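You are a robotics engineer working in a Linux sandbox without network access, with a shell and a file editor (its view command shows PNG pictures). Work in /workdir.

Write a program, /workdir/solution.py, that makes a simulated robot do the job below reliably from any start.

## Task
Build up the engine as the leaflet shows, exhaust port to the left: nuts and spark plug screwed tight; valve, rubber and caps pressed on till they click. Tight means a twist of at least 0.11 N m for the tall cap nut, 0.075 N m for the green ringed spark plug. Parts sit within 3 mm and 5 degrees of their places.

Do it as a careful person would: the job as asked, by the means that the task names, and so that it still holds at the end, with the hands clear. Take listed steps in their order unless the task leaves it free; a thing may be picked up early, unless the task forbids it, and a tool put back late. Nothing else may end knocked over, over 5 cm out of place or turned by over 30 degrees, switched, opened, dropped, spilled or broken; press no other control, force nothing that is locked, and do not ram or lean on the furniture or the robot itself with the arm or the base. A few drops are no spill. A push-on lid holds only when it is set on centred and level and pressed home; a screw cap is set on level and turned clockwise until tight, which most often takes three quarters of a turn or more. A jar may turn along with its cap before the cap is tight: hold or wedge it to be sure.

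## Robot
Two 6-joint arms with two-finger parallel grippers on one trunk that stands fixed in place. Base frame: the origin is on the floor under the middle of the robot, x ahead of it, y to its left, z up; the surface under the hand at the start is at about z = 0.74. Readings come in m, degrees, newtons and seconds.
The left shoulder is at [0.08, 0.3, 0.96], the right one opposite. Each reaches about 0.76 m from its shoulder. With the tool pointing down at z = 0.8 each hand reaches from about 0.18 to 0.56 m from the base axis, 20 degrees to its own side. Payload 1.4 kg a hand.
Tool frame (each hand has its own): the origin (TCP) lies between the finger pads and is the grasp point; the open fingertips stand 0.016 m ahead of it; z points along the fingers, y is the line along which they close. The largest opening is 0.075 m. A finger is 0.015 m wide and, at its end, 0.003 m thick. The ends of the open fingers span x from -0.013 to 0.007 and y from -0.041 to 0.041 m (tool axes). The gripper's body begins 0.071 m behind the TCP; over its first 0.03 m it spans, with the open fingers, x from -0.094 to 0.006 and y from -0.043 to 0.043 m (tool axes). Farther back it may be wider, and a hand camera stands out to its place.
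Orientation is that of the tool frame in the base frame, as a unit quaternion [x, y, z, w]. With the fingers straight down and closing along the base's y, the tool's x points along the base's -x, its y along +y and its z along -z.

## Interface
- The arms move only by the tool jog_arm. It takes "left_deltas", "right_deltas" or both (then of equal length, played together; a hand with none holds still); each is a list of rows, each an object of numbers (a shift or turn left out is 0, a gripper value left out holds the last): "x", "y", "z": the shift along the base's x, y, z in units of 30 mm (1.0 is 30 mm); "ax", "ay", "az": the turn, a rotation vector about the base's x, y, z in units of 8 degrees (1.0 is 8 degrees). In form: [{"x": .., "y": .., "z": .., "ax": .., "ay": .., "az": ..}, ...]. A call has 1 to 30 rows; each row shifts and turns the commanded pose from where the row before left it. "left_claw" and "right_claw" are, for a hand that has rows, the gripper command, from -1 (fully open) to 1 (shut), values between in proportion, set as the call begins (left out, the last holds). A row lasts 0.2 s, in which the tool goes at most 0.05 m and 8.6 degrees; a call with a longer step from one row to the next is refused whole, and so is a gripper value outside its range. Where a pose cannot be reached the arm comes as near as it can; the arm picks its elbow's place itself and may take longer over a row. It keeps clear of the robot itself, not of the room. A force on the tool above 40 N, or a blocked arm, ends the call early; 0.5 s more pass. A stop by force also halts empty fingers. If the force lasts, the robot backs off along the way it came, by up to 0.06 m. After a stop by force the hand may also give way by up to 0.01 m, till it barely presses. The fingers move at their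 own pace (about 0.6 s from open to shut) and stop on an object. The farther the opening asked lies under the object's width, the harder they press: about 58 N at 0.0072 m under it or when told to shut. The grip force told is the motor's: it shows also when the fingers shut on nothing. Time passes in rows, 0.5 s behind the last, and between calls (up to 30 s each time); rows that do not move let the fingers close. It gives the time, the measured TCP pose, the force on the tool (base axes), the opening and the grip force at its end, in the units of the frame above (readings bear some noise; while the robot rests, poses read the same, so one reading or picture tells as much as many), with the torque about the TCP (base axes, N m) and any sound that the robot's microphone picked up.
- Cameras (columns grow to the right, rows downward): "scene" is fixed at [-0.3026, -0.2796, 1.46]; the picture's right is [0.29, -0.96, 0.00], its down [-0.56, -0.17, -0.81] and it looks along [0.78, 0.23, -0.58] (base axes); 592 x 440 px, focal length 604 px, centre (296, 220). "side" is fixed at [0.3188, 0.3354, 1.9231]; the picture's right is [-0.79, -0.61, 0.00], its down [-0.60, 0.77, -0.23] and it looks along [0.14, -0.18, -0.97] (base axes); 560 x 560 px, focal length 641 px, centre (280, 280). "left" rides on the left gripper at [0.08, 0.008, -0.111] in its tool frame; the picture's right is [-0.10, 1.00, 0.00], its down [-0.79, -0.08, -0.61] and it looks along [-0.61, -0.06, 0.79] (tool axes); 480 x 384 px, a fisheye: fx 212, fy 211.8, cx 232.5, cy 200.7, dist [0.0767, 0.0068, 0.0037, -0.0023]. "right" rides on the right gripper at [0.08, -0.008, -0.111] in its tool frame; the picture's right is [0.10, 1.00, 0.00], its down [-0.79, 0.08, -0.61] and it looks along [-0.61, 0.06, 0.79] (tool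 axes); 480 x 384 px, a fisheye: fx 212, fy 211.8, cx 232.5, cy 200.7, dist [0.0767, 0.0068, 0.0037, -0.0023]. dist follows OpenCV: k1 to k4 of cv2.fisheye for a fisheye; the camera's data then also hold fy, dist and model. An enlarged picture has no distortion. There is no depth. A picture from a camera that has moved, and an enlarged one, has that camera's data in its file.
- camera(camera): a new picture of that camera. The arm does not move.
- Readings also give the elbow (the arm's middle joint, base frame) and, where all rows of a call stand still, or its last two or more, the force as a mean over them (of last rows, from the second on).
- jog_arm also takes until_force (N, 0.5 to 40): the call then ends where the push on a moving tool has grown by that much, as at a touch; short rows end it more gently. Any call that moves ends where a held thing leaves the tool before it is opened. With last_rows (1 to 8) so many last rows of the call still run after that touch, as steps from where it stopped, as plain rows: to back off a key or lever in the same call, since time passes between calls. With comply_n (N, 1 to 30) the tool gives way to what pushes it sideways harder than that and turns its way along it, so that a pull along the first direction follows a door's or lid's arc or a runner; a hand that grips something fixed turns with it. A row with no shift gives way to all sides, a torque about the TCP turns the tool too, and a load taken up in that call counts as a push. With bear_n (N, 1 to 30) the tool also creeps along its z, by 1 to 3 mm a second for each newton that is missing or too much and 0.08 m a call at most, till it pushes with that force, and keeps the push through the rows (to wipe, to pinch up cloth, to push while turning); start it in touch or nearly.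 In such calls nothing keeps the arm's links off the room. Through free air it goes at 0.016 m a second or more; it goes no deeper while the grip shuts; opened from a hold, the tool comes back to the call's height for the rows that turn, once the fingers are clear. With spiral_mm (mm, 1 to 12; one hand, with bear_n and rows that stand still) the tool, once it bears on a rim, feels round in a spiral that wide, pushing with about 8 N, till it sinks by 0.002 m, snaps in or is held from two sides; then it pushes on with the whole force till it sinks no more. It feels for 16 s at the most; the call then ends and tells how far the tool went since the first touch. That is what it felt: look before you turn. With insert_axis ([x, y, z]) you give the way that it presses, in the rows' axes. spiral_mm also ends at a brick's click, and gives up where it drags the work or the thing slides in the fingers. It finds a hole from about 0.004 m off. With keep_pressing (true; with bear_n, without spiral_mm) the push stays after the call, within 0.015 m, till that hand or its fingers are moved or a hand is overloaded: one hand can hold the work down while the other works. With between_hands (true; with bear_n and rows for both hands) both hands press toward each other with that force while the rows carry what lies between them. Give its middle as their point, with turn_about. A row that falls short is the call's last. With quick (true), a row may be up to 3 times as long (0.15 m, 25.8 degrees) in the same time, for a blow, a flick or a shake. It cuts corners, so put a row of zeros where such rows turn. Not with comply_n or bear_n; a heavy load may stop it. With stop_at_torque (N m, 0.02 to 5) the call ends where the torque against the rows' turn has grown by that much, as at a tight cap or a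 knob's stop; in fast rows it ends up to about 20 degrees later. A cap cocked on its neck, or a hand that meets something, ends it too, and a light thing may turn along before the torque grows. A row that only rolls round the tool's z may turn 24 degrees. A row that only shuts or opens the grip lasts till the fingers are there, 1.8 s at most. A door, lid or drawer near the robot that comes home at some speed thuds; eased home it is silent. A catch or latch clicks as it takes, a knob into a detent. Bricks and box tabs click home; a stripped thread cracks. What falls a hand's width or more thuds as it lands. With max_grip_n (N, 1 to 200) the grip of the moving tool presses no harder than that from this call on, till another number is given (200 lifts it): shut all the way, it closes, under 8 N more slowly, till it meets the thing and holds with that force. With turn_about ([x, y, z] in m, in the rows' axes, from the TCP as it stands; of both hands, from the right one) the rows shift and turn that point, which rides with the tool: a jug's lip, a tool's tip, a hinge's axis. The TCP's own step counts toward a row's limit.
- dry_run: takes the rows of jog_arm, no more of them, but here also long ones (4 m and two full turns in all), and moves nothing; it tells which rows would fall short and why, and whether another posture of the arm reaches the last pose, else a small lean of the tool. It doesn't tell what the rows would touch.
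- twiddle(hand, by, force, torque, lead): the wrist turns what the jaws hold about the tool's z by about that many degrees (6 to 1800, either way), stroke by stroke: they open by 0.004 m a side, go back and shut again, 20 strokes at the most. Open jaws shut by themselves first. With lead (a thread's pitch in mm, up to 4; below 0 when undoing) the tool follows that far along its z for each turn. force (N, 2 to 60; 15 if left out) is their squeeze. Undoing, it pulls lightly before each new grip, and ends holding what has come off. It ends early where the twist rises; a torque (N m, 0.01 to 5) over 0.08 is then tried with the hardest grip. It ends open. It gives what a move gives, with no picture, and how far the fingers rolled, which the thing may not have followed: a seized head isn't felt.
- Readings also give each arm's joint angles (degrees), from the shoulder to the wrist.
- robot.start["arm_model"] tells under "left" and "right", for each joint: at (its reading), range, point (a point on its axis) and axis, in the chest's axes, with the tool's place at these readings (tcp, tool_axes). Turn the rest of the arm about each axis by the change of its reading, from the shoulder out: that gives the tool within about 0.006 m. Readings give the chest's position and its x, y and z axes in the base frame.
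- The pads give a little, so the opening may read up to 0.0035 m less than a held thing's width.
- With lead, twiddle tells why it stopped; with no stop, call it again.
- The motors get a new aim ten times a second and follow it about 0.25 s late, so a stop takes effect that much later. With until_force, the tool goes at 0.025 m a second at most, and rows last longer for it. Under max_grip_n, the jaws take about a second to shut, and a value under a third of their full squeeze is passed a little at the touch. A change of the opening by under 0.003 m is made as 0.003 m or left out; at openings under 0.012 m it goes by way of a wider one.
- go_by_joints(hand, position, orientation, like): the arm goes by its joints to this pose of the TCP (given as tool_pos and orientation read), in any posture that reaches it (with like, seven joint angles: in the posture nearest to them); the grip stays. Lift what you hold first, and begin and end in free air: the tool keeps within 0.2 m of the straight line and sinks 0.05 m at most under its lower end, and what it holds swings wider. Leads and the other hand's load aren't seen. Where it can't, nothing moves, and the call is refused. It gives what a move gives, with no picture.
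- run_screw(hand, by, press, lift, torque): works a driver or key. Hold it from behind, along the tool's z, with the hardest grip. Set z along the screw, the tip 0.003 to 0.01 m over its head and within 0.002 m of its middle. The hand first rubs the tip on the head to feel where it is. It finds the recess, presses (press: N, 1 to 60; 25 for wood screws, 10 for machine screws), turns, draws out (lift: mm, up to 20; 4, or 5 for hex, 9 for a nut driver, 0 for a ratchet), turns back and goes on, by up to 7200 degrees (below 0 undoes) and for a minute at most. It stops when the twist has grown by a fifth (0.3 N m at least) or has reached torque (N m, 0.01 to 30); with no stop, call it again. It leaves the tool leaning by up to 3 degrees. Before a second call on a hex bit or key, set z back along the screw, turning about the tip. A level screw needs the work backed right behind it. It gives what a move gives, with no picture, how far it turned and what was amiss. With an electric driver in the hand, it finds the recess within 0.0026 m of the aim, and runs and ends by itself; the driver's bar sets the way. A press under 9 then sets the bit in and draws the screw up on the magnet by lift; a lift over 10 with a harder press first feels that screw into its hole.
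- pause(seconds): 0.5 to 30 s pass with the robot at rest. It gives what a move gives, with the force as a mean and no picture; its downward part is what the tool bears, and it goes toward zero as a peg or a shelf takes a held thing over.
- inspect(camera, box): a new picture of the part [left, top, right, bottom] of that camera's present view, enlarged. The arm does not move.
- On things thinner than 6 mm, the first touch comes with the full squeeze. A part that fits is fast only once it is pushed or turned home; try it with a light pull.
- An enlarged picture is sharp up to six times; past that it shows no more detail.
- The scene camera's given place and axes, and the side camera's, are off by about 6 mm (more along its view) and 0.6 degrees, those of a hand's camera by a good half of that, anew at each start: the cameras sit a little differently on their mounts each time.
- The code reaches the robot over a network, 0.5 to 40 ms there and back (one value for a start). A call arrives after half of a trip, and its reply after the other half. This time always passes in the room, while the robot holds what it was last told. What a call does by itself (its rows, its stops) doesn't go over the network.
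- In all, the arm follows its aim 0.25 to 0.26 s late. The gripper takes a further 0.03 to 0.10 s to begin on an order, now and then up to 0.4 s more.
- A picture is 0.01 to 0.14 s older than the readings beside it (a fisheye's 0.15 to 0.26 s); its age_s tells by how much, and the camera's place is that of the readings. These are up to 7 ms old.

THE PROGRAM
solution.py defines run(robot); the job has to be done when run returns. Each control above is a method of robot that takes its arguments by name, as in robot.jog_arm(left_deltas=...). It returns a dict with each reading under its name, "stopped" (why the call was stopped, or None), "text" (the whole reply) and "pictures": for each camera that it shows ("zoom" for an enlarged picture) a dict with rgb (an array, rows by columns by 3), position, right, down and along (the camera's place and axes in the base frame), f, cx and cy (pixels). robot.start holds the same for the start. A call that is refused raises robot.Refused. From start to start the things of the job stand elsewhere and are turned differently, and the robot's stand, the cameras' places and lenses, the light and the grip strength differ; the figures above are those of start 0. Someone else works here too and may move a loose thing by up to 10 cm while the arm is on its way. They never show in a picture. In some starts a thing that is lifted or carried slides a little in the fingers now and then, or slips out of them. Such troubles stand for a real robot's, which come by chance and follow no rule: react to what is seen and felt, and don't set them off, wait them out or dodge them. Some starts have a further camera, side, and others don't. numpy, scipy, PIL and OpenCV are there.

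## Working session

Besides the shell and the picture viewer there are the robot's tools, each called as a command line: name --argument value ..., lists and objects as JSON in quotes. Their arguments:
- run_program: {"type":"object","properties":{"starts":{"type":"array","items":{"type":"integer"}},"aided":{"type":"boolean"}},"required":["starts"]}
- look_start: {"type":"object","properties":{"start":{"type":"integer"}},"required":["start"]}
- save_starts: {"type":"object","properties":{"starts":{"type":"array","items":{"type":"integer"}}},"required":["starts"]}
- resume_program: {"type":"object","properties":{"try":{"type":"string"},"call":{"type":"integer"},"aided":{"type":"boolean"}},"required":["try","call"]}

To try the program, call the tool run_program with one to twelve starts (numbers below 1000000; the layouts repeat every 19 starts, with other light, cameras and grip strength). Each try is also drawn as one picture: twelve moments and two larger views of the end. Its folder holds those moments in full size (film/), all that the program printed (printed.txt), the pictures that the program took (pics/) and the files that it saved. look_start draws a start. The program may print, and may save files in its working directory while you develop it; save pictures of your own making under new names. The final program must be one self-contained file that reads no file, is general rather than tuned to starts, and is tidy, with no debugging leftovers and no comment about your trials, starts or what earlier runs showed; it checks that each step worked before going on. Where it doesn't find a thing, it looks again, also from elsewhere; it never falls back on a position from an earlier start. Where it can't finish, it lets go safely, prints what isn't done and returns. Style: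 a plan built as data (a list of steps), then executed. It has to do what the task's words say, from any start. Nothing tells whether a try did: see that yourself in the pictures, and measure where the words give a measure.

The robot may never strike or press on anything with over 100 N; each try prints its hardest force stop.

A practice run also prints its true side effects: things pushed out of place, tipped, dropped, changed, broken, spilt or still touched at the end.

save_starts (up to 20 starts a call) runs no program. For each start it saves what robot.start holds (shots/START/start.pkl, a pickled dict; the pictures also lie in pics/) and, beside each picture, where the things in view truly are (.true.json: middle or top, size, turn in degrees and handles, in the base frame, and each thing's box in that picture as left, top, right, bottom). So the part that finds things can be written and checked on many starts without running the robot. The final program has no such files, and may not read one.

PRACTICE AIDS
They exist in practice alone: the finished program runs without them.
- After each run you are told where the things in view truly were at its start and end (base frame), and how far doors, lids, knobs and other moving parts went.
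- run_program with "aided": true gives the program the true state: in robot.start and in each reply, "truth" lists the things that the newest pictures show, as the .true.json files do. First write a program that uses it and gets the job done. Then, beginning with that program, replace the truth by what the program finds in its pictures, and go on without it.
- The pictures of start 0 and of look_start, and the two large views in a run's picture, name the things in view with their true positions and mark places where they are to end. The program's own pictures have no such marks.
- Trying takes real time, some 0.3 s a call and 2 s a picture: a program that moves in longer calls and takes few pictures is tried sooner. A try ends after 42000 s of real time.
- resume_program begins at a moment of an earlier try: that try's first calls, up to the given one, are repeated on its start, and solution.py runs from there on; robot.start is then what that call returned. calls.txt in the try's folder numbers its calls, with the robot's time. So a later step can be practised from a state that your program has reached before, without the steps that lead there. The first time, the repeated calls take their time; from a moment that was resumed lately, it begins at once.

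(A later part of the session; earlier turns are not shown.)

View /tmp/a.png

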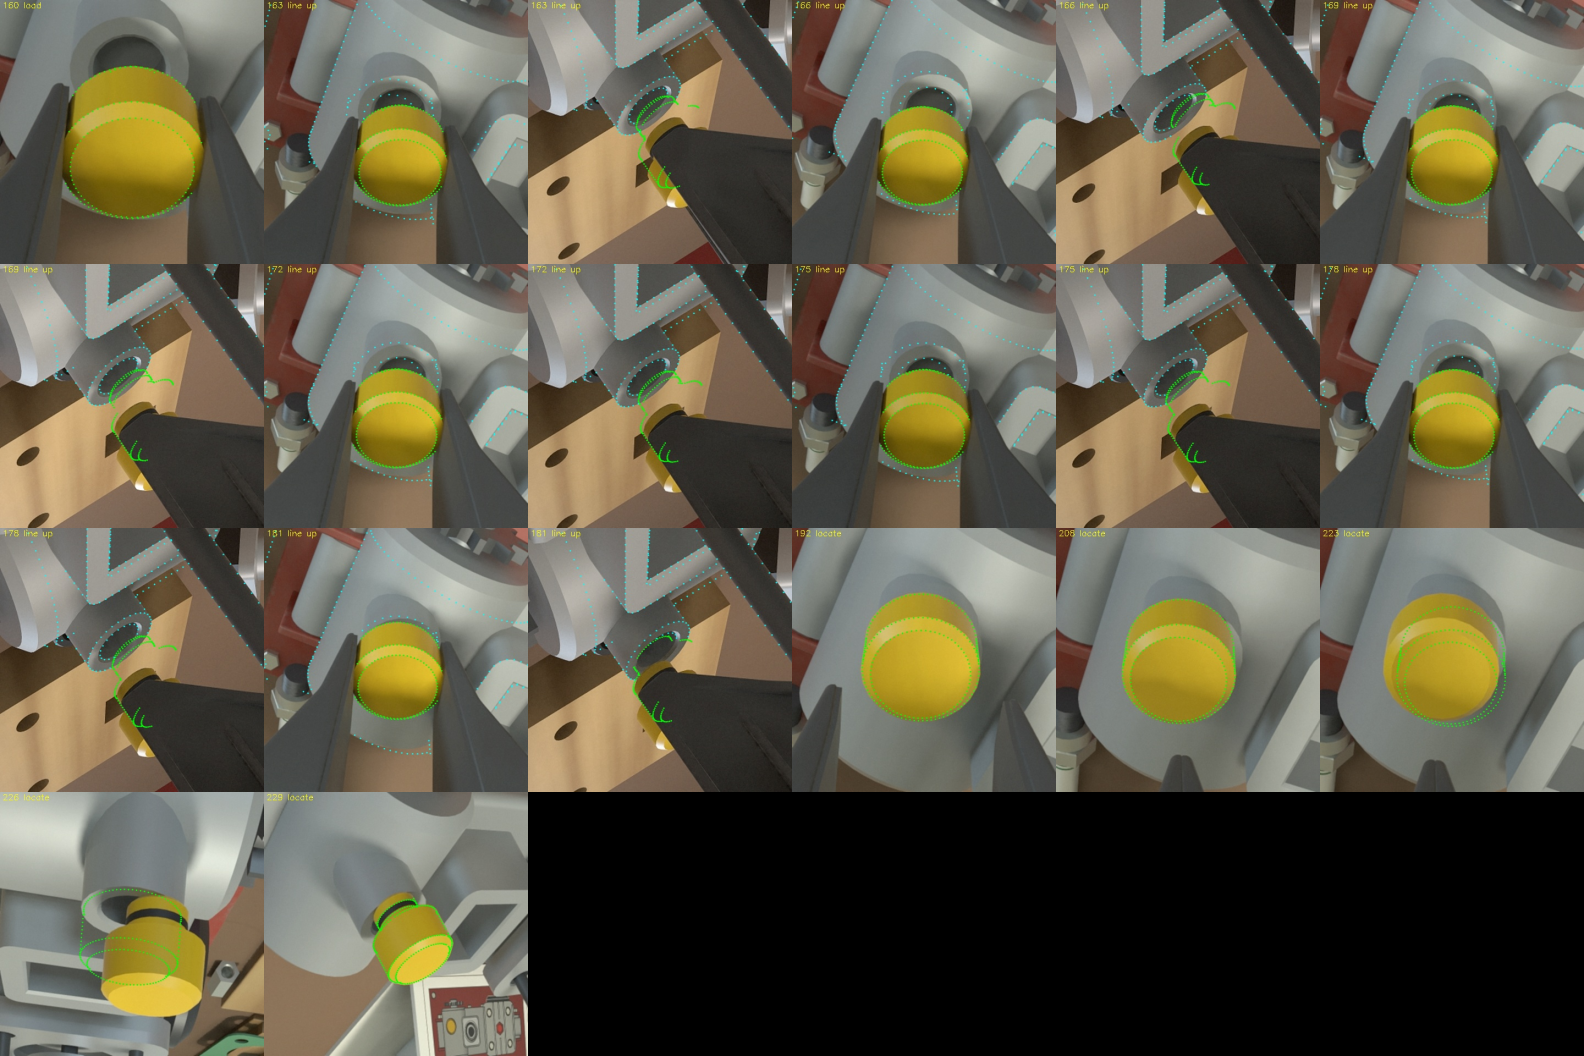

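```bash
cd /workdir; cat src/c_vision.py; sed -n 1,140p src/a_geometry.py | grep -n "^def \|^class " | tr '\n' ' '; sed -n '/^class Frame/,/^class Shape/p' src/a_geometry.py | head -90
```

```text
# ---------------------------------------------------------------- fitting shapes to pictures

class Frame:
    """A pose within a parent frame, with what is known of it before a fit."""

    fuzz = 0.05  # by how many pixels its outline may seem too large or too small

    def __init__(self, T, parent=None, shape=None):
        self.T, self.parent, self.shape = T.copy(), parent, shape
        self.prior, self.info, self.spread = self.T, np.zeros((6, 6)), np.zeros((6, 6))

    def world(self):
        return self.T if self.parent is None else self.parent.world() @ self.T

    def chain(self):
        return [self] + ([] if self.parent is None else self.parent.chain())

    def doubt(self, shift, turn_by, axes=None):
        """Take the pose as known to these standard deviations, along its own axes or the given ones."""
        sigma = np.r_[np.broadcast_to(shift, 3), np.broadcast_to(turn_by, 3)]
        R = np.eye(3) if axes is None else axes.T @ self.world()[:3, :3]
        both = np.kron(np.eye(2), R)
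        self.prior, self.info = self.T.copy(), both.T @ np.diag(sigma ** -2.0) @ both
        return self


class View:
    """A pinhole picture, taken from a frame whose axes are right, down and along."""

    def __init__(self, picture, frame):
        self.rgb, self.frame = picture["rgb"], frame
        self.f, self.centre = float(picture["f"]), np.array([picture["cx"], picture["cy"]]) - 0.5
        self.size = np.array(self.rgb.shape[1::-1])
        self.maps, self.covers = {}, []

    @property
    @functools.lru_cache(maxsize=6)
    def soft(self):
        return cv2.GaussianBlur(self.rgb.astype(np.float32), (0, 0), 0.7)

    def eye(self):
        return self.frame.world()[:3, 3]

    def project(self, points):
        p = apply(inv(self.frame.world()), points)
        return p[..., :2] / np.maximum(p[..., 2:], 1e-3) * self.f + self.centre

    def inside(self, pixels, border=3):
        return np.all((pixels >= border) & (pixels < self.size - 1 - border), axis=-1)

    def ray(self, pixels):
        flat = (np.asarray(pixels, float) - self.centre) / self.f
        return unit(np.concatenate([flat, np.ones_like(flat[..., :1])], -1)) @ self.frame.world()[:3, :3].T

    def on_level(self, pixels, z):
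        ray = self.ray(pixels)
        return self.eye() + ray * (z - self.eye()[2]) / np.minimum(ray[..., 2:], -1e-3)

    def pixel_size(self, point):
        return float(apply(inv(self.frame.world()), point)[2]) / self.f

    def normals(self, points, along):
        """Pixels of edge points, the normals there, and how squarely each edge is seen."""
        pixels = self.project(points)
        step = self.project(points + along * 1e-4) - pixels
        square = np.linalg.norm(np.cross(unit(points - self.eye()), along), axis=1)
        return pixels, unit(step) @ np.array([[0.0, 1], [-1, 0]]), square

    def steps(self, pixels, normals, reach):
        """The offsets and strengths of colour steps along each normal."""
        offsets = np.arange(-reach - 2, reach + 3, dtype=np.float32)
        profile = 0
        for side in (-1.2, 0, 1.2):
            centre = pixels + side * normals[:, ::-1] * [1, -1]
            grid = (centre[:, None] + offsets[None, :, None] * normals[:, None]).astype(np.float32)
            profile = profile + cv2.remap(self.soft, grid, None, cv2.INTER_LINEAR,
                                          borderMode=cv2.BORDER_REPLICATE) / 3
        change = np.linalg.norm(profile[:, 2:] - profile[:, :-2], axis=2)
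        before, peak, after = change[:, :-2], change[:, 1:-1], change[:, 2:]
        is_peak = (peak > before) & (peak >= after)
        exact = offsets[2:-2] + 0.5 * (after - before) / np.maximum(2 * peak - before - after, 1e-3) * is_peak
        contrast = np.maximum(peak - 2.5, 0) / (profile[:, 2:-2].mean(2) + 40)
        strength = is_peak * contrast / (contrast + 0.06)
        best = np.argsort(-strength, axis=1)[:, :6]
        return np.take_along_axis(exact, best, 1), np.take_along_axis(strength, best, 1)

    def edge_maps(self, shrink):
        """How strongly an edge of each of eight directions lies at or next to each pixel."""
        if shrink not in self.maps:
            small = cv2.resize(self.soft, None, fx=1 / shrink, fy=1 / shrink, interpolation=cv2.INTER_AREA)
            gx, gy = (cv2.Sobel(small, cv2.CV_32F, k, 1 - k) / 4 for k in (1, 0))
            xx, xy, yy = (np.einsum("ijk,ijk->ij", a, b) for a, b in ((gx, gx), (gx, gy), (gy, gy)))
            contrast = np.maximum(np.sqrt(xx + yy) - 3, 0) / (small.mean(2) + 40)
            strength = contrast / (contrast + 0.1) / (xx + yy + 1e-3) ** 3
            maps = []
            for c, s in polygon(1.0, 16)[:8].astype(np.float32):
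                response = strength * (c * c * xx + 2 * c * s * xy + s * s * yy) ** 3
                maps.append(cv2.GaussianBlur(response, (0, 0), 0.7))
            self.maps[shrink] = maps
        return self.maps[shrink]


def unhidden(eye, points, covers, owner=None):
    """Which of the points the covering bodies leave in sight."""
    seen = np.ones(len(points), bool)
    for body in covers:
        if not seen.any():
            break
        back = inv(body.world())
        grow = -0.25 * MM if body is owner else getattr(body, "halo", -0.25 * MM)
        seen[seen] = ~body.shape.hides(apply(back, eye), apply(back, points[seen]), grow)
    return seen


def past_balls(eye, points, balls):
    """Which of the points these balls (rows of x, y, z and radius) leave in sight."""
    rays, ways = unit(points - eye)[:, None], balls[:, :3] - eye
    along = np.maximum(np.sum(rays * ways, -1, keepdims=True), 0)
    return np.all(np.linalg.norm(ways - along * rays, axis=-1) > 1.3 * balls[:, 3], axis=1)


def visible(view, body, covers, most, border=4):
    """The edge points of a body that a view shows: their numbers, points and directions in its frame."""
    T = body.world()
    points, along, exists = body.shape.outline(apply(inv(T), view.eye()))
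    pixels, _, square = view.normals(apply(T, points), along @ T[:3, :3].T)
    keep = np.flatnonzero(exists & view.inside(pixels, border) & (square > 0.3))
    keep = keep[thinned(len(keep), 3 * most)]
    covers = [body] + [c for c in dict.fromkeys(view.covers + list(covers)) if c is not body]
    keep = keep[unhidden(view.eye(), apply(T, points[keep]), covers, body)]
    keep = keep[thinned(len(keep), most)]
    return keep, points[keep], along[keep]


def thinned(count, most):
    return np.sort(np.argsort(np.arange(count) * 0.618034 % 1)[:most])


class Trace:
    """The edges of one body in one view, with the colour steps found near them."""

    def __init__(self, view, body, covers, reach, most):
        self.view, self.body = view, body
        self.numbers, self.points, along = visible(view, body, covers, most)
        T = body.world()
        self.pixels, self.normals, _ = view.normals(apply(T, self.points), along @ T[:3, :3].T)
        self.offsets = self.strengths = np.zeros((0, 1))
        self.swell, self.outward, self.reach = 0.0, np.zeros(0), 4
        if len(self.points):
            grain = view.pixel_size(apply(T, self.points.mean(0)))
            self.reach = int(np.clip(reach / max(grain, 1e-5), 4, 36))
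            self.offsets, self.strengths = view.steps(self.pixels, self.normals, self.reach)
            spokes = self.pixels - self.pixels.mean(0)
            self.outward = np.sum(spokes * self.normals, 1) / (np.linalg.norm(spokes, axis=1).mean() + 1)

    def match(self, sigma):
        """The distance from each edge point to its likeliest step, and the belief in that step."""
        moved = np.sum((self.view.project(apply(self.body.world(), self.points)) - self.pixels) * self.normals, 1)
        errors = self.offsets - (moved + self.swell * self.outward)[:, None]
        belief = self.strengths * np.exp(-0.5 * (errors / sigma) ** 2)
        best = belief.argmax(1)[:, None]
        return np.take_along_axis(errors, best, 1)[:, 0], np.take_along_axis(belief, best, 1)[:, 0]

    def pull(self):
        """The world points, and how a shift of each moves its pixel along the normal."""
        world = apply(self.body.world(), self.points)
        camera = self.view.frame.world()
        p = apply(inv(camera), world)
        slope = np.c_[self.normals, -np.sum(self.normals * p[:, :2], 1) / p[:, 2]] * self.view.f / p[:, 2:]
        return world, slope @ camera[:3, :3].T

    def jacobian(self, free):
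        world, slope = self.pull()
        J = np.zeros((len(world), 6 * len(free)))
        for k, frame in enumerate(free):
            sign = (frame in self.body.chain()) - (frame in self.view.frame.chain())
            if sign:
                T = frame.world()
                J[:, 6 * k:6 * k + 6] = sign * np.c_[slope @ T[:3, :3], np.cross(world - T[:3, 3], slope) @ T[:3, :3]]
        return J


def fit(pairs, free, covers=(), reach=2.5 * MM, most=350):
    """Move the free frames till each (view, body) pair's edges lie on colour steps.

    Gives for each pair the share of its edge points that found a step, and how many there were."""
    size = 6 * len(free)
    for span, finest, shares in ((reach, 1.6, np.linspace(1, 0, 6)), (0, 0.8, (0.6, 0.4, 0.2, 0, 0))):
        traces = [Trace(view, body, covers, span, most) for view, body in pairs]
        for share in shares:
            total = np.diag(np.r_[np.zeros(size), [trace.body.fuzz ** -2 for trace in traces]])
            push = -total @ np.r_[np.zeros(size), [trace.swell for trace in traces]]
            for trace, column in zip(traces, np.eye(len(traces))):
                if len(trace.points):
                    sigma = finest * (0.6 * trace.reach / finest) ** share
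                    errors, belief = trace.match(sigma)
                    weight = belief / (belief + 0.25) / max(sigma, 1.0) ** 2 / (1 + len(errors) / 150)
                    J = np.hstack([trace.jacobian(free), np.outer(trace.outward, column)])
                    total += J.T @ (J * weight[:, None])
                    push += J.T @ (weight * errors)
            for k, frame in enumerate(free):
                own = slice(6 * k, 6 * k + 6)
                total[own, own] += frame.info
                push[own] -= frame.info @ between(frame.prior, frame.T)
            step = np.linalg.solve(total, push)
            for k, frame in enumerate(free):
                frame.T = nudge(frame.T, step[6 * k:6 * k + 6])
            for trace, change in zip(traces, step[size:]):
                trace.swell += change
    spread = np.linalg.inv(total)
    for k, frame in enumerate(free):
        frame.spread = spread[6 * k:6 * k + 6, 6 * k:6 * k + 6]
    return [(float(np.mean(np.minimum(t.match(1.2)[1] / 0.5, 1))) if len(t.points) else 0.0, len(t.points))
            for t in traces]


def gather(layers, pixels, reach):
    """The mean of each pixel's layer round that pixel, for every shift up to reach."""
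    total = np.zeros((2 * reach + 1,) * 2, np.float32)
    for layer, (u, v) in zip(layers, np.round(pixels).astype(int).tolist()):
        top, left = max(v - reach, 0), max(u - reach, 0)
        patch = layer[top:max(v + reach + 1, 0), left:max(u + reach + 1, 0)]
        top, left = top - v + reach, left - u + reach
        total[top:top + patch.shape[0], left:left + patch.shape[1]] += patch
    return total / max(len(pixels), 1)


def edge_scores(view, pixels, normals, shrink, reach):
    maps = view.edge_maps(shrink)
    direction = np.round(np.arctan2(normals[:, 1], normals[:, 0]) * 8 / math.pi).astype(int) % 8
    return gather([maps[d] for d in direction], (pixels + 0.5) / shrink - 0.5, reach)


def best_shift(scores, shrink):
    v, u = np.unravel_index(scores.argmax(), scores.shape)
    return float(scores[v, u]), (np.array([u, v]) - len(scores) // 2) * float(shrink)


def guesses(view, body, covers, motions, reach, shrink, keep=1, most=160):
    """Try world motions of a body, each with every small shift in the picture.

    Gives the best ones: the score, the motion, and the turn about the eye that makes the shift."""
    found, T = [], body.world()
    _, points, along = visible(view, body, covers, most, border=-reach * shrink // 2)
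    if len(points) < 8:
        return [(0.0, np.eye(4), np.eye(4))]
    for motion in motions:
        world = apply(motion @ T, points)
        pixels, normals, _ = view.normals(world, along @ (motion @ T)[:3, :3].T)
        score, shift = best_shift(edge_scores(view, pixels, normals, shrink, reach), shrink)
        middle = pixels.mean(0)
        found.append((score, motion, about(view.eye(), swing(view.ray(middle), view.ray(middle + shift)))))
    return sorted(found, key=lambda item: -item[0])[:keep]


def refind(view, body, covers, motions, slack, shift, turn_by, axes):
    """Fit a body that may be off by some slack, or by one of the motions. Gives its match and its edge count.

    Shift and turn_by are the doubts along the axes."""
    start, centre, results = body.T.copy(), body.centre(), []
    pixels = slack / view.pixel_size(centre)
    shrink = max(2, round(pixels / 20))
    for _, motion, glance in guesses(view, body, covers, motions, max(round(pixels / shrink), 2), shrink, keep=2):
        ray, way = unit(apply(glance @ motion, centre) - view.eye()), centre - view.eye()
        far = np.sum((way @ axes) * (ray @ axes) / np.square(shift)) / np.sum(np.square(ray @ axes / shift))
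        body.T = start
        move_frame(body, shifted(motion, view.eye() + far * ray - apply(motion, centre)))
        fit([(view, body)], [body.doubt(shift, turn_by, axes)], covers, reach=2 * MM + body.shape.radius / 20)
        results.append((fit([(view, body)], [body], covers, MM)[0], body.T.copy()))
    result, body.T = max(results, key=lambda item: item[0][0])
    return result


def move_frame(frame, motion):
    """Move a frame by a motion given in base axes."""
    frame.T = frame.T @ inv(frame.world()) @ motion @ frame.world()


19:class Trouble(Exception): 25:def unit(v): 29:def norm(v): 33:def wrap(angle, period=2 * math.pi): 37:def rot(vector): 41:def rotvec(matrix): 45:def pose(position=(0, 0, 0), matrix=None): 53:def turn(axis, angle): 57:def inv(T): 61:def apply(T, points): 65:def shifted(T, by): 69:def about(point, matrix): 74:def nudge(T, step): 79:def between(A, B): 85:def gap(A, B): 90:def blend(A, B, share): 95:def swing(a, b): 101:def angle(a, b): 105:def heading(v): 109:def compass(yaw): 113:def polygon(radius, corners, phase=0.0): 118:def rounded(width, depth, radius, steps=4): 128:def level(outline, z): 132:def at(x=0.0, y=0.0, z=0.0, axis=Z): 140:class Shape: 
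```

```bash
cd /workdir; cat src/e_arm.py
```

```text
# ---------------------------------------------------------------- the room and the arms

class Body(Frame):
    """A thing with a shape and a pose."""

    def __init__(self, name, shape, T, parent=None, halo=-0.25 * MM):
        super().__init__(T, parent, shape)
        self.name, self.halo = name, halo

    def centre(self):
        return apply(self.world(), self.shape.middle)


def trunk_shape():
    s = Shape(10)
    s.box((-250, -431, 785), (150, 431, 850), "black")
    for side in (1, -1):
        s.lathe([(54, 850), (54, 1015)], "black", at(60, side * 300))
    s.box((-160, -50, 895), (-30, 50, 1500), "black")
    return s.finish()


class Room:
    """Everything that stands on or by the bench."""

    def __init__(self):
        self.trunk = Body("trunk", trunk_shape(), np.eye(4))
        self.bodies = []
        self.engine = None
        self.walls = np.zeros((0, 4))

    def clearance(self, balls, skip=(), table=True):
        """The least gap between the balls (rows of x, y, z and radius) and the things."""
        balls = balls.reshape(-1, 4)
        least = (balls[:, 2] - balls[:, 3]).min() - TABLE if table else 1.0
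        for wall in self.walls:
            least = min(least, (balls[:, :3] @ wall[:3] + wall[3] - balls[:, 3]).min())
        low, high = (balls[:, :3] - balls[:, 3:]).min(0), (balls[:, :3] + balls[:, 3:]).max(0)
        for body in self.bodies:
            centre = body.centre()
            if body not in skip and norm(centre - np.clip(centre, low, high)) < body.shape.radius + 0.04:
                least = min(least, body.shape.gap(apply(inv(body.world()), balls[:, :3]), balls[:, 3]))
        return least

    def touching(self, balls, skip):
        """For each set of balls: whether any of them is inside a thing."""
        hit = np.zeros(len(balls), bool)
        for body in self.bodies + [self.trunk]:
            near = np.linalg.norm(balls[:, 0, :3] - body.centre(), axis=1) < body.shape.radius + 0.22
            for chunk in np.array_split(np.flatnonzero(near & ~hit & (body not in skip)), len(balls) // 300 + 1):
                points, radii = apply(inv(body.world()), balls[chunk, :, :3]), balls[chunk, :, 3]
                inside = np.linalg.norm(points - np.clip(points, body.shape.low, body.shape.high), axis=2) <= radii
                inside[inside] = body.shape.distance(points[inside]) < radii[inside]
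                hit[chunk] = inside.any(1)
        return hit

    def floor(self, points):
        """The height of what there is to rest on under each point."""
        heights = np.full(points.shape[:-1], TABLE)
        for body in self.bodies:
            if body.shape.floors:
                local = apply(inv(body.world()), points)
                for x, y, wide, deep, top in body.shape.floors:
                    heights[(np.abs(local[..., 0] - x) < wide) & (np.abs(local[..., 1] - y) < deep)] = TABLE + top
        return heights

    def dropped(self, shape, T):
        """A pose, lowered or raised till the shape rests on something."""
        points = apply(T, shape.skin[:, :3])
        return shifted(T, Z * (self.floor(points) - points[:, 2]).max())


def carried(poses, balls):
    """Balls given in a frame, at each of its poses."""
    points = balls[:, :3] @ np.swapaxes(poses[..., :3, :3], -1, -2) + poses[..., None, :3, 3]
    return np.concatenate([points, np.broadcast_to(balls[:, 3:], points.shape[:-1] + (1,))], -1)


def hand_balls(opening):
    """Balls that cover the hand; those far from the fingertips are padded, since their place is less sure."""
    finger = FINGER_BALLS + [0, opening / 2, 0, 0]
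    balls = np.vstack([finger, finger * [1, -1, 1, 1], PALM_BALLS])
    balls[:, 3] += 0.03 * np.maximum(np.linalg.norm(balls[:, :3] * [1, 0, 1], axis=1) - 0.02, 0)
    return balls


def stance(yaw, pitch, roll=0.0):
    """Tool orientations that lean from straight down towards a heading, then roll about the fingers."""
    return turns(2, yaw) @ turns(1, -pitch) @ DOWN @ turns(2, roll)


def poses_of(positions, matrices):
    T = np.zeros(np.broadcast_shapes(np.shape(positions)[:-1], np.shape(matrices)[:-2]) + (4, 4))
    T[..., :3, :3], T[..., :3, 3], T[..., 3, 3] = matrices, positions, 1
    return T


FOLDED = np.radians([-5, -52, 130, 58, 90, 0])
ROOM_TO_LIMITS = 4 * DEG
MOST_OPEN = 0.075
JOINT_COST = np.array([1.5, 1.0, 1.0, 0.6, 0.6, 0.4])
UNLOADED = np.array([True, False, False, False, True, True])
JITTER = np.array([0.08, 0.13, 0.17, 0.2, 0.2, 0.3]) * DEG
TUG = np.array([1.7, 1.15, 1.15, 1.15, 1.15, 1.15])
STIFFNESS = np.array([80.0, 80.0, 80.0, 10.0, 10.0, 10.0])


class Arm:
    """One arm with its hand and camera. Poses are the true ones, as far as they are known."""

    def __init__(self, robot, side, room):
        self.robot, self.side, self.room = robot, side, room
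        self.linkage = Linkage(robot.start, side)
        self.lens = robot.start["pictures"][side]
        self.other = self.load = self.command = None
        self.gripped = 0.0
        self.fix, self.fixed_at = np.eye(4), FOLDED
        self.q, self.slack = FOLDED, np.zeros(6)
        self.adrift, self.clicks, self.bench = True, 0, None
        self.boost, self.tugged = TUG, np.zeros(6)
        self.droop, self.drag, self.lessons = np.radians([0, -0.3, 0, 0, 0, 0]), np.zeros(6), np.zeros(6)
        self.read(robot.start)
        axes = rot(rotvec(np.c_[self.lens["right"], self.lens["down"], self.lens["along"]]))
        self.mount = inv(self.told) @ pose(self.lens["position"], axes)

    # ---- readings

    def read(self, reply):
        self.reply = reply
        self.told = pose(reply[self.side + "_tool_pos"], Rotation.from_quat(reply[self.side + "_orientation"]).as_matrix())
        before, self.q = self.q, self.linkage.angles(reply[self.side + "_joint angles"], self.told[:3, 3])
        self.opening = float(reply[self.side + "_opening"])
        if self.command is None:
            self.command = self.q
        self.aim = self.command - self.burden(self.q)
        lead = self.aim - self.q
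        loose = np.where(np.abs(lead) > 0.15 * DEG, np.sign(lead), self.slack + (self.q - before) / (0.16 * DEG))
        self.slack = np.clip(np.where(UNLOADED, loose, lead / self.friction(self.q)), -1, 1)
        self.hand = Frame(self.correction(self.q) @ self.modelled())
        self.fingers = [Body("finger", shape, pose((0, side * self.opening / 2, 0)), self.hand, 0.6 * MM)
                        for side, shape in FINGERS.items()]
        self.palm = Body("palm", PALM, np.eye(4), self.hand, 3 * MM)
        if self.load is not None:
            self.load.parent = self.hand

    def modelled(self):
        return self.linkage.true(self.q, self.slack)[2]

    def correction(self, q):
        """What the last sighting of the engine added to the model; it fades away from that posture."""
        share = math.exp(-(norm(q - self.fixed_at) / 0.6) ** 2)
        anchor = self.linkage.links(self.fixed_at)[2]
        return blend(anchor, self.fix @ anchor, share) @ inv(anchor)

    def learn(self):
        """Keep what a fit has found of the hand's pose."""
        self.fix, self.fixed_at = self.hand.T @ inv(self.modelled()), self.q

    def postures(self, T):
        """The readings that give these poses of the hand, and the room left to the joints' limits."""
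        middle = self.linkage.readings(T.reshape(-1, 4, 4)[-1])[0]
        return self.linkage.readings(inv(self.correction(middle)) @ T)

    def heft(self, q):
        """The torque with which each joint carries the load."""
        if self.load is None:
            return 0.0
        points, axes, T = self.linkage.links(q)
        centre = (T @ np.r_[apply(self.load.T, self.load.shape.middle), 1])[..., None, :3]
        return self.load.kind.weight * np.cross(axes, centre - points)[..., 2]

    def friction(self, q):
        """How far the command must be ahead of each joint to keep it moving."""
        degrees = np.array([0.48, 0.35, 0.6, 1.0, 0.95, 0.74]) + np.abs(self.linkage.weight(q)) * [0, 0.12, 0.08, 0.25, 0, 0]
        return (degrees + np.abs(self.heft(q)) * np.array([0, 0.18, 0.13, 0.7, 0.7, 0.7])) * DEG + self.drag

    def burden(self, q):
        """How far the command must be ahead of each joint to carry the arm and its load."""
        return self.droop + self.heft(q) / STIFFNESS

    # ---- keeping clear

    def limb_balls(self, q):
        points, axes, _ = self.linkage.true(q)
        back = unit(points[..., 2, :] - points[..., 3, :])
        knee = points[..., 2, :] + 0.055 * np.cross(axes[..., 2, :], back)
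        spans = [(points[..., 1, :], points[..., 2, :], 5, 0.05), (knee, points[..., 3, :], 6, 0.045),
                 (points[..., 4, :], points[..., 4, :] - 0.06 * axes[..., 4, :], 3, 0.04)]
        return np.stack([np.concatenate([a + (b - a) * share, np.full(a.shape[:-1] + (1,), radius)], -1)
                         for a, b, count, radius in spans for share in np.linspace(0, 1, count)], -2)

    def outline(self, q):
        """A few coarse balls for the whole arm."""
        hand = np.array([(-0.04, 0, -0.15, 0.04), (-0.07, 0, -0.07, 0.06), (-0.02, 0, -0.07, 0.06),
                         (-0.01, 0, -0.015, 0.045), (0.04, 0, -0.122, 0.025), (0.088, 0, -0.122, 0.025)])
        if self.load is not None:
            hand = np.vstack([hand, np.r_[apply(self.load.T, self.load.shape.middle), self.load.shape.radius]])
        return np.concatenate([self.limb_balls(q), carried(self.linkage.true(q)[2], hand)], -2)

    def apart(self, q, other_q):
        """The least gap between the arms, beyond that which the robot keeps by itself."""
        a, b = self.outline(q).reshape(-1, 1, 4), self.other.outline(other_q).reshape(1, -1, 4)
        return float((np.linalg.norm(a[..., :3] - b[..., :3], axis=2) - a[..., 3] - b[..., 3]).min()) - 0.022

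    def clearance(self, q, opening=None, skip=(), table=True):
        """The least gap between the empty arm, in any of these postures, and the room or the trunk."""
        balls, limbs = hand_balls(self.opening if opening is None else opening), self.limb_balls(q)
        hand, told = carried(self.linkage.true(q)[2], balls), carried(self.linkage.links(q)[2], balls[:-6])
        outer = np.concatenate([part for one in (hand, told) for part in (one[..., ::4, :], one[..., -len(PALM_BALLS):, :])]
                               + [limbs[..., 6:, :] + [0, 0, 0, 0.01]], -2).reshape(-1, 4)
        least = min(self.room.trunk.shape.gap(outer[:, :3], outer[:, 3]) - 0.008,
                    self.room.clearance(limbs[..., 3:, :], skip) - 0.006)
        return least if least < 0 else min(least, self.room.clearance(hand, skip, table))

    def free(self, path):
        """The least gap on a way through open space, the load and the other arm included."""
        skip = [self.load]
        least = min(self.apart(path, self.other.q), self.clearance(path, skip=skip))
        if self.load is not None and least > 0:
            load = carried(self.linkage.true(path)[2] @ self.load.T, self.load.shape.skin)
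            outer = load.reshape(-1, 4)
            least = min(least, self.room.clearance(load, skip), self.room.trunk.shape.gap(outer[:, :3], outer[:, 3]))
        return least

    def divided(self, corners, shift, turn_by):
        """Postures along straight lines in joint space, close enough for the tool to move in such steps."""
        path = [corners[0][None]]
        for a, b in zip(corners, corners[1:]):
            T = self.linkage.links(np.linspace(a, b, 9))[2]
            steps = np.array([gap(P, Q) for P, Q in zip(T, T[1:])])
            count = 8 * max(np.linalg.norm(steps[:, :3], axis=1).max() / shift,
                            np.linalg.norm(steps[:, 3:], axis=1).max() / turn_by)
            path.append(np.linspace(a, b, int(count) + 2)[1:])
        return np.vstack(path)

    def detours(self, start, goal):
        yield []
        for lift in (8, 16, 28):
            up = np.array([0, -lift, 0, lift / 2, 0, 0]) * DEG
            yield [(start + goal) / 2 + up]
            yield [start + up]
            yield [goal + up]
            yield [start + up, goal + up]
        yield [np.r_[q[0], FOLDED[1:]] for q in (start, goal)]
        chance = np.random.default_rng(0)
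        for spread in np.linspace(0.1, 0.5, 60):
            up = np.array([0, -spread, 0, 0, 0, 0])
            yield [q + up + chance.normal(0, spread / 2, 6) for q in (start, goal)]

    def route(self, goal):
        """Corners in joint space of a free way to a posture."""
        ends = [min(self.free(q[None]), 0.02) - 0.003 for q in (self.q, goal)]
        limits = self.linkage.limits + [ROOM_TO_LIMITS, -ROOM_TO_LIMITS]
        for detour in self.detours(self.q, goal):
            corners = [self.q] + [np.clip(q, np.maximum(limits[:, 0], [-2, -2, 0.5, -2, 0, -3]), limits[:, 1])
                                  for q in detour] + [goal]
            path = self.divided(corners, 0.02, 8 * DEG)
            if (self.free(path[:3]) > min(ends) and self.free(path[-3:]) > min(ends)
                    and (len(path) < 7 or self.free(path[3:-3]) > max(min(ends), 0.012))):
                return corners
        raise Trouble(f"the {self.side} arm finds no free way")

    # ---- moving

    def play(self, aims, **options):
        """Command these postures, one a row. Tells why the arm stopped early, if it did."""
        rows, last, aims = [], self.linkage.links(self.command)[2], np.asarray(aims)
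        for T in self.linkage.links(aims + self.burden(aims))[2]:
            step = gap(last, T)
            count = int(max(norm(step[:3]) / 0.049, norm(step[3:]) / (8.5 * DEG))) + 1
            values = np.r_[step[:3] / 0.03, step[3:] / (8 * DEG)] / count
            for k in range(count):
                rows.append((dict(zip(("x", "y", "z", "ax", "ay", "az"), values.tolist())),
                             pose(last[:3, 3] + step[:3] * (k + 1) / count,
                                  rot(step[3:] * (k + 1) / count) @ last[:3, :3])))
            last = T
        for first in range(0, len(rows), 30):
            part = rows[first:first + 30]
            try:
                reply = self.robot.jog_arm(**{self.side + "_deltas": [row for row, _ in part]}, **options)
            except self.robot.Refused as refusal:
                return str(refusal)
            self.clicks += any(sound in reply["text"].partition("heard")[2] for sound in ("snap", "click"))
            trouble = reply["stopped"] or ("out of reach" if "out of reach" in reply["text"] else None)
            self.command = None if trouble else self.linkage.solve(part[-1][1])[0]
            self.read(reply)
            if trouble:
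                self.adrift = self.other.adrift = True
                return trouble
        return None

    def follow(self, path, rest=2, push=0.0, free=False, wait=0, **options):
        """Go along postures, with the command ahead of each joint by its friction and by a push."""
        path, self.tugged = np.vstack([self.q, path]), np.zeros(6)
        leads, lead = [], np.clip((self.aim - self.q) / self.friction(self.q), -1, 1)
        for k in range(1, len(path)):
            ahead = path[min(k + 2, len(path) - 1)] - path[k - 1]
            moving = np.minimum(np.abs(ahead) / (0.12 * DEG), 1) ** 2
            lead = moving * np.sign(ahead) + (1 - moving) * lead * 0.5
            leads.append(lead)
        aims = path[1:] + np.array(leads) * (self.friction(path[1:]) - self.linkage.errors[PLAY]) + push
        eased = [path[-1]] if self.load is not None and self.load.kind.weight else []
        trouble = self.play(np.vstack([self.q] * wait + [aims] + [aims[-1]] * rest + eased), **options)
        record('follow', self, path)
        if trouble:
            raise Trouble(f"the {self.side} arm was stopped: {trouble}")
        if free and rest > 1 and not eased:
            way = np.sign(path[-1] - path[-2]) * (np.abs(path[-1] - path[-2]) > 0.2 * DEG)
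            self.lessons += np.abs(way)
            change = np.abs(way) * np.clip(self.q - path[-1], -DEG, DEG) * np.maximum(1 / (self.lessons + 6), 0.04)
            self.droop, self.drag = self.droop - change, np.maximum(self.drag - change * way, -0.25 * DEG)

    def travel(self, goal, rest=2):
        """Go through open space to a posture."""
        if self.adrift:
            self.anchor()
        speed = 0.04 if self.load is None else 0.032
        self.follow(self.divided(self.route(goal), speed, 8 * DEG)[1:], rest, free=True)
        if np.abs(self.q - goal).max() > 6 * DEG:
            raise Trouble(f"the {self.side} arm did not get through")

    def anchor(self):
        """Set the command anew: the rows only add to it, and it is not known exactly at the start or after a stop."""
        T = self.linkage.links(self.command)[2]
        try:
            reply = self.robot.go_by_joints(hand=self.side, position=T[:3, 3].tolist(),
                                            orientation=Rotation.from_matrix(T[:3, :3]).as_quat().tolist(),
                                            like=list(self.reply[self.side + "_joint angles"]))
        except self.robot.Refused:
            return
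        self.adrift = False
        self.read(reply)

    def park(self):
        if np.abs(self.q - FOLDED).max() > 6 * DEG:
            self.travel(FOLDED, rest=0)

    def retreat(self):
        """Lift the hand and its load till they are clear of things."""
        for _ in range(6):
            if self.free(self.q[None]) > 0.006:
                return
            goal = shifted(self.hand.T, 0.025 * (exit_way(self.hand.T) if self.load is None else Z))
            if self.postures(goal)[1] < 0:
                return
            self.glide(goal, step=0.008, rest=1)

    def glide(self, goal, step=0.012, rest=2, free=False):
        """Go straight to a pose."""
        way = gap(self.hand.T, goal)
        count = int(max(norm(way[:3]) / step, norm(way[3:]) / (500 * step * DEG))) + 1
        path, room = self.postures(np.array([blend(self.hand.T, goal, (k + 1) / count) for k in range(count)]))
        if room.min() < -3 * DEG:
            raise Trouble(f"the {self.side} arm cannot reach")
        self.follow(path, rest, free=free)

    def sinking(self, point):
        """The way in which a point of the hand goes down when the shoulder alone turns."""
        return unit(self.linkage.jacobian(self.q, point)[:3, 1])

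    def nudge_by(self, error, point, weights):
        """Make up for a small shift and turn of a point of the hand, by a short tug on the fewest joints."""
        J, error, options = weights @ self.linkage.jacobian(self.q, point), weights @ error, []
        for chosen in itertools.product((0, 1), repeat=6):
            step = np.linalg.solve((J * chosen).T @ (J * chosen) + 1e-4 * np.eye(6), (J * chosen).T @ error)
            options.append((norm(error - J @ step) ** 2 + norm(J * chosen * JITTER) ** 2, step))
        step = min(options[1:], key=lambda option: option[0])[1]
        way, start, play = np.sign(step), self.q, self.linkage.errors[PLAY]
        link = start + play * self.slack
        end, friction = link + step - play * way, self.friction(start) * way
        boost = np.where(way * self.tugged > 0, self.boost, TUG)
        tug, hold = (np.where(step, end + friction * share, self.aim) for share in (boost, 0.55))
        self.play([tug, tug, hold])
        share = (self.q + play * self.slack - link) / np.where(step, step, np.nan)
        trace('   step', self.side, step / DEG, 'share', share, 'boost', boost, 'friction', friction / DEG)
        boost = np.clip(boost + 0.16 * (share < 0.35) - 0.16 * (share > 1.5), TUG - 0.3, TUG + 0.65)
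        self.boost, self.tugged = np.where(step, boost, self.boost), np.where(step, way, self.tugged)

    def settle(self, goal, tolerance=1.2 * MM, tries=4):
        """Bring the fingertips close to where a pose puts them."""
        weights = np.diag([1, 1, 1, 0.02, 0.02, 0.02])
        for _ in range(tries):
            error = gap(self.hand.T, goal)
            trace('settle', weights @ error * 1000)
            if norm(weights @ error) < tolerance:
                break
            self.nudge_by(error, self.hand.T[:3, 3], weights)

    def sink(self, point, depth):
        """Lower a point of the hand by turning the shoulder alone, which keeps it from straying sideways."""
        rate = -self.linkage.jacobian(self.q, point)[2, 1]
        end, lead = self.q[1] + depth / rate, self.friction(self.q)[1] * 1.1
        aims = np.tile(self.q + (self.aim - self.q) * 0.5, (6, 1))
        for _ in range(2 + bool(np.any(self.heft(self.q)))):
            aims[:, 1] = np.interp(range(6), (0, 4), (self.q[1], end)) + lead
            self.play(aims)
            trace('  sink', depth * 1000, 'short', (end - self.q[1]) * rate * 1000)
            if (end - self.q[1]) * rate < 2.5 * MM:
                break
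            lead += min(end - self.q[1], 0.6 * DEG)

    def leaning(self, force, point):
        """The lead of the command with which a point of the hand pushes with a force."""
        torque = self.linkage.jacobian(self.q, point)[:3].T @ force
        return torque / STIFFNESS

    def shake(self, point, radius, twist, force):
        """Stir a point of the hand round in small circles, and twist it to and fro, while it pushes down."""
        shares = np.abs(np.sin(np.linspace(0, math.pi, 22)[1:])) ** 0.5
        circles = [shifted(about(point, rot(Z * twist * share * math.sin(k * 0.6))) @ self.hand.T,
                           radius * share * compass(k * math.pi / 4)) for k, share in enumerate(shares)]
        self.follow(self.postures(np.array(circles))[0], rest=1, push=np.outer(shares, self.leaning(-force * Z, point)))

    def press(self, point, force):
        """Push a point of the hand down with a force, and ease off again."""
        if self.adrift:
            self.anchor()
        start, lead = self.q, self.leaning(-force * Z, point)
        way = gap(*self.linkage.links(np.array([start, start + lead]))[2])
        shares = np.linspace(0, 1, min(int(max(norm(way[:3]) / 0.03, norm(way[3:]) / (6 * DEG))) + 2, 14))
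        self.play(start + np.r_[shares[1:], 1, 1, shares[-2::-1]][:, None] * lead)

    def claw(self, opening, force=200):
        """The order to open or shut the fingers; they press with this force at the most."""
        return {self.side + "_claw": float(np.clip(1 - 2 * opening / MOST_OPEN, -1, 1)), "max_grip_n": force}

    def has_lost(self):
        return self.load is not None and self.opening < 0.4 * self.gripped

    def jaws(self, opening, force=200, rows=1):
        return self.play([self.aim] * rows, **self.claw(opening, force))

    # ---- seeing

    def box_round(self, centre, half):
        """The box of the fisheye picture whose enlargement covers a square, given as slopes off the axis."""
        lens = self.lens
        matrix = np.array([[lens["f"], 0, lens["cx"]], [0, lens.get("fy", lens["f"]), lens["cy"]], [0, 0, 1.0]])
        dist, size = np.array(lens["dist"], float), lens["rgb"].shape[1::-1]
        corners = np.array([[-1, -1], [1, -1], [1, 1], [-1, 1.0]])
        pixels = cv2.fisheye.distortPoints((centre + half * corners)[None], matrix, dist)[0]
        box = np.array([max(pixels[0, 0], pixels[3, 0]), max(pixels[0, 1], pixels[1, 1]),
                        min(pixels[1, 0], pixels[2, 0]), min(pixels[2, 1], pixels[3, 1])])
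        box[:2] = np.clip(box[:2], 0, np.array(size) - 20.0)
        box[2:] = np.clip(box[2:], box[:2] + 20, size)
        return box.tolist()

    def picture(self, point, radius):
        """An enlarged picture of the ball round a point."""
        local = apply(inv(self.hand.T @ self.mount), point)
        depth = max(local[2], 0.03)
        half = min(max(radius * norm(local) / depth ** 2, 0.17), 1.1)
        reply = self.robot.inspect(camera=self.side, box=self.box_round(np.clip(local[:2] / depth, -1.3, 1.3), half))
        view = View(reply["pictures"]["zoom"], Frame(self.mount, self.hand))
        view.arm, view.covers = self, self.fingers + [self.palm]
        view.limbs = np.vstack([self.limb_balls(self.q)[:11], self.other.outline(self.other.q)])
        return view

    def cover(self):
        """The arm as another camera sees it."""
        return self.fingers + [self.palm, Body("camera", CAMERA, np.eye(4), self.hand, 2 * MM)]

    def viewpoints(self, point, far, rise, want=None):
        """Postures from which the camera sees a point past the fingers, the most convenient first."""
        outward = heading(point - self.linkage.foot)
        yaw, pitch, roll, distance = (a.ravel() for a in np.meshgrid(
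            outward + np.arange(-180, 180, 15) * DEG, np.arange(90 - rise[1], 91 - rise[0], 8) * DEG,
            np.array([-70, -35, 0, 35, 70]) * DEG, np.linspace(*far, 4)))
        R = stance(yaw, pitch, roll)
        eyes = point - R[:, :, 2] * distance[:, None]
        R = R @ turns(1, np.array(11 * DEG))
        q, room = self.linkage.readings(poses_of(eyes - R @ self.mount[:3, 3], R))
        cost = np.linalg.norm((q - self.q) * JOINT_COST, axis=1) + 8 * (distance - far[0])
        if want is not None:
            cost += want(eyes)
        order = [k for k in np.argsort(cost) if room[k] > 2 * ROOM_TO_LIMITS]
        return q[order], eyes[order]

    def face(self, point, far=(0.2, 0.32), rise=(35, 90), want=None, sees=None, avoid=None):
        """Take the camera to where it sees a point. Tells whether there is such a place."""
        ways = 0
        for q, eye in itertools.islice(zip(*self.viewpoints(point, far, rise, want)), 400):
            if avoid is not None and self.apart(q, avoid) < 0.008:
                continue
            if (sees is None or sees(eye)) and self.free(q[None]) > 0.025:
                try:
                    self.travel(q, rest=3)
                    return True
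                except Trouble:
                    ways += 1
                    if ways > 2:
                        break
        return False
```

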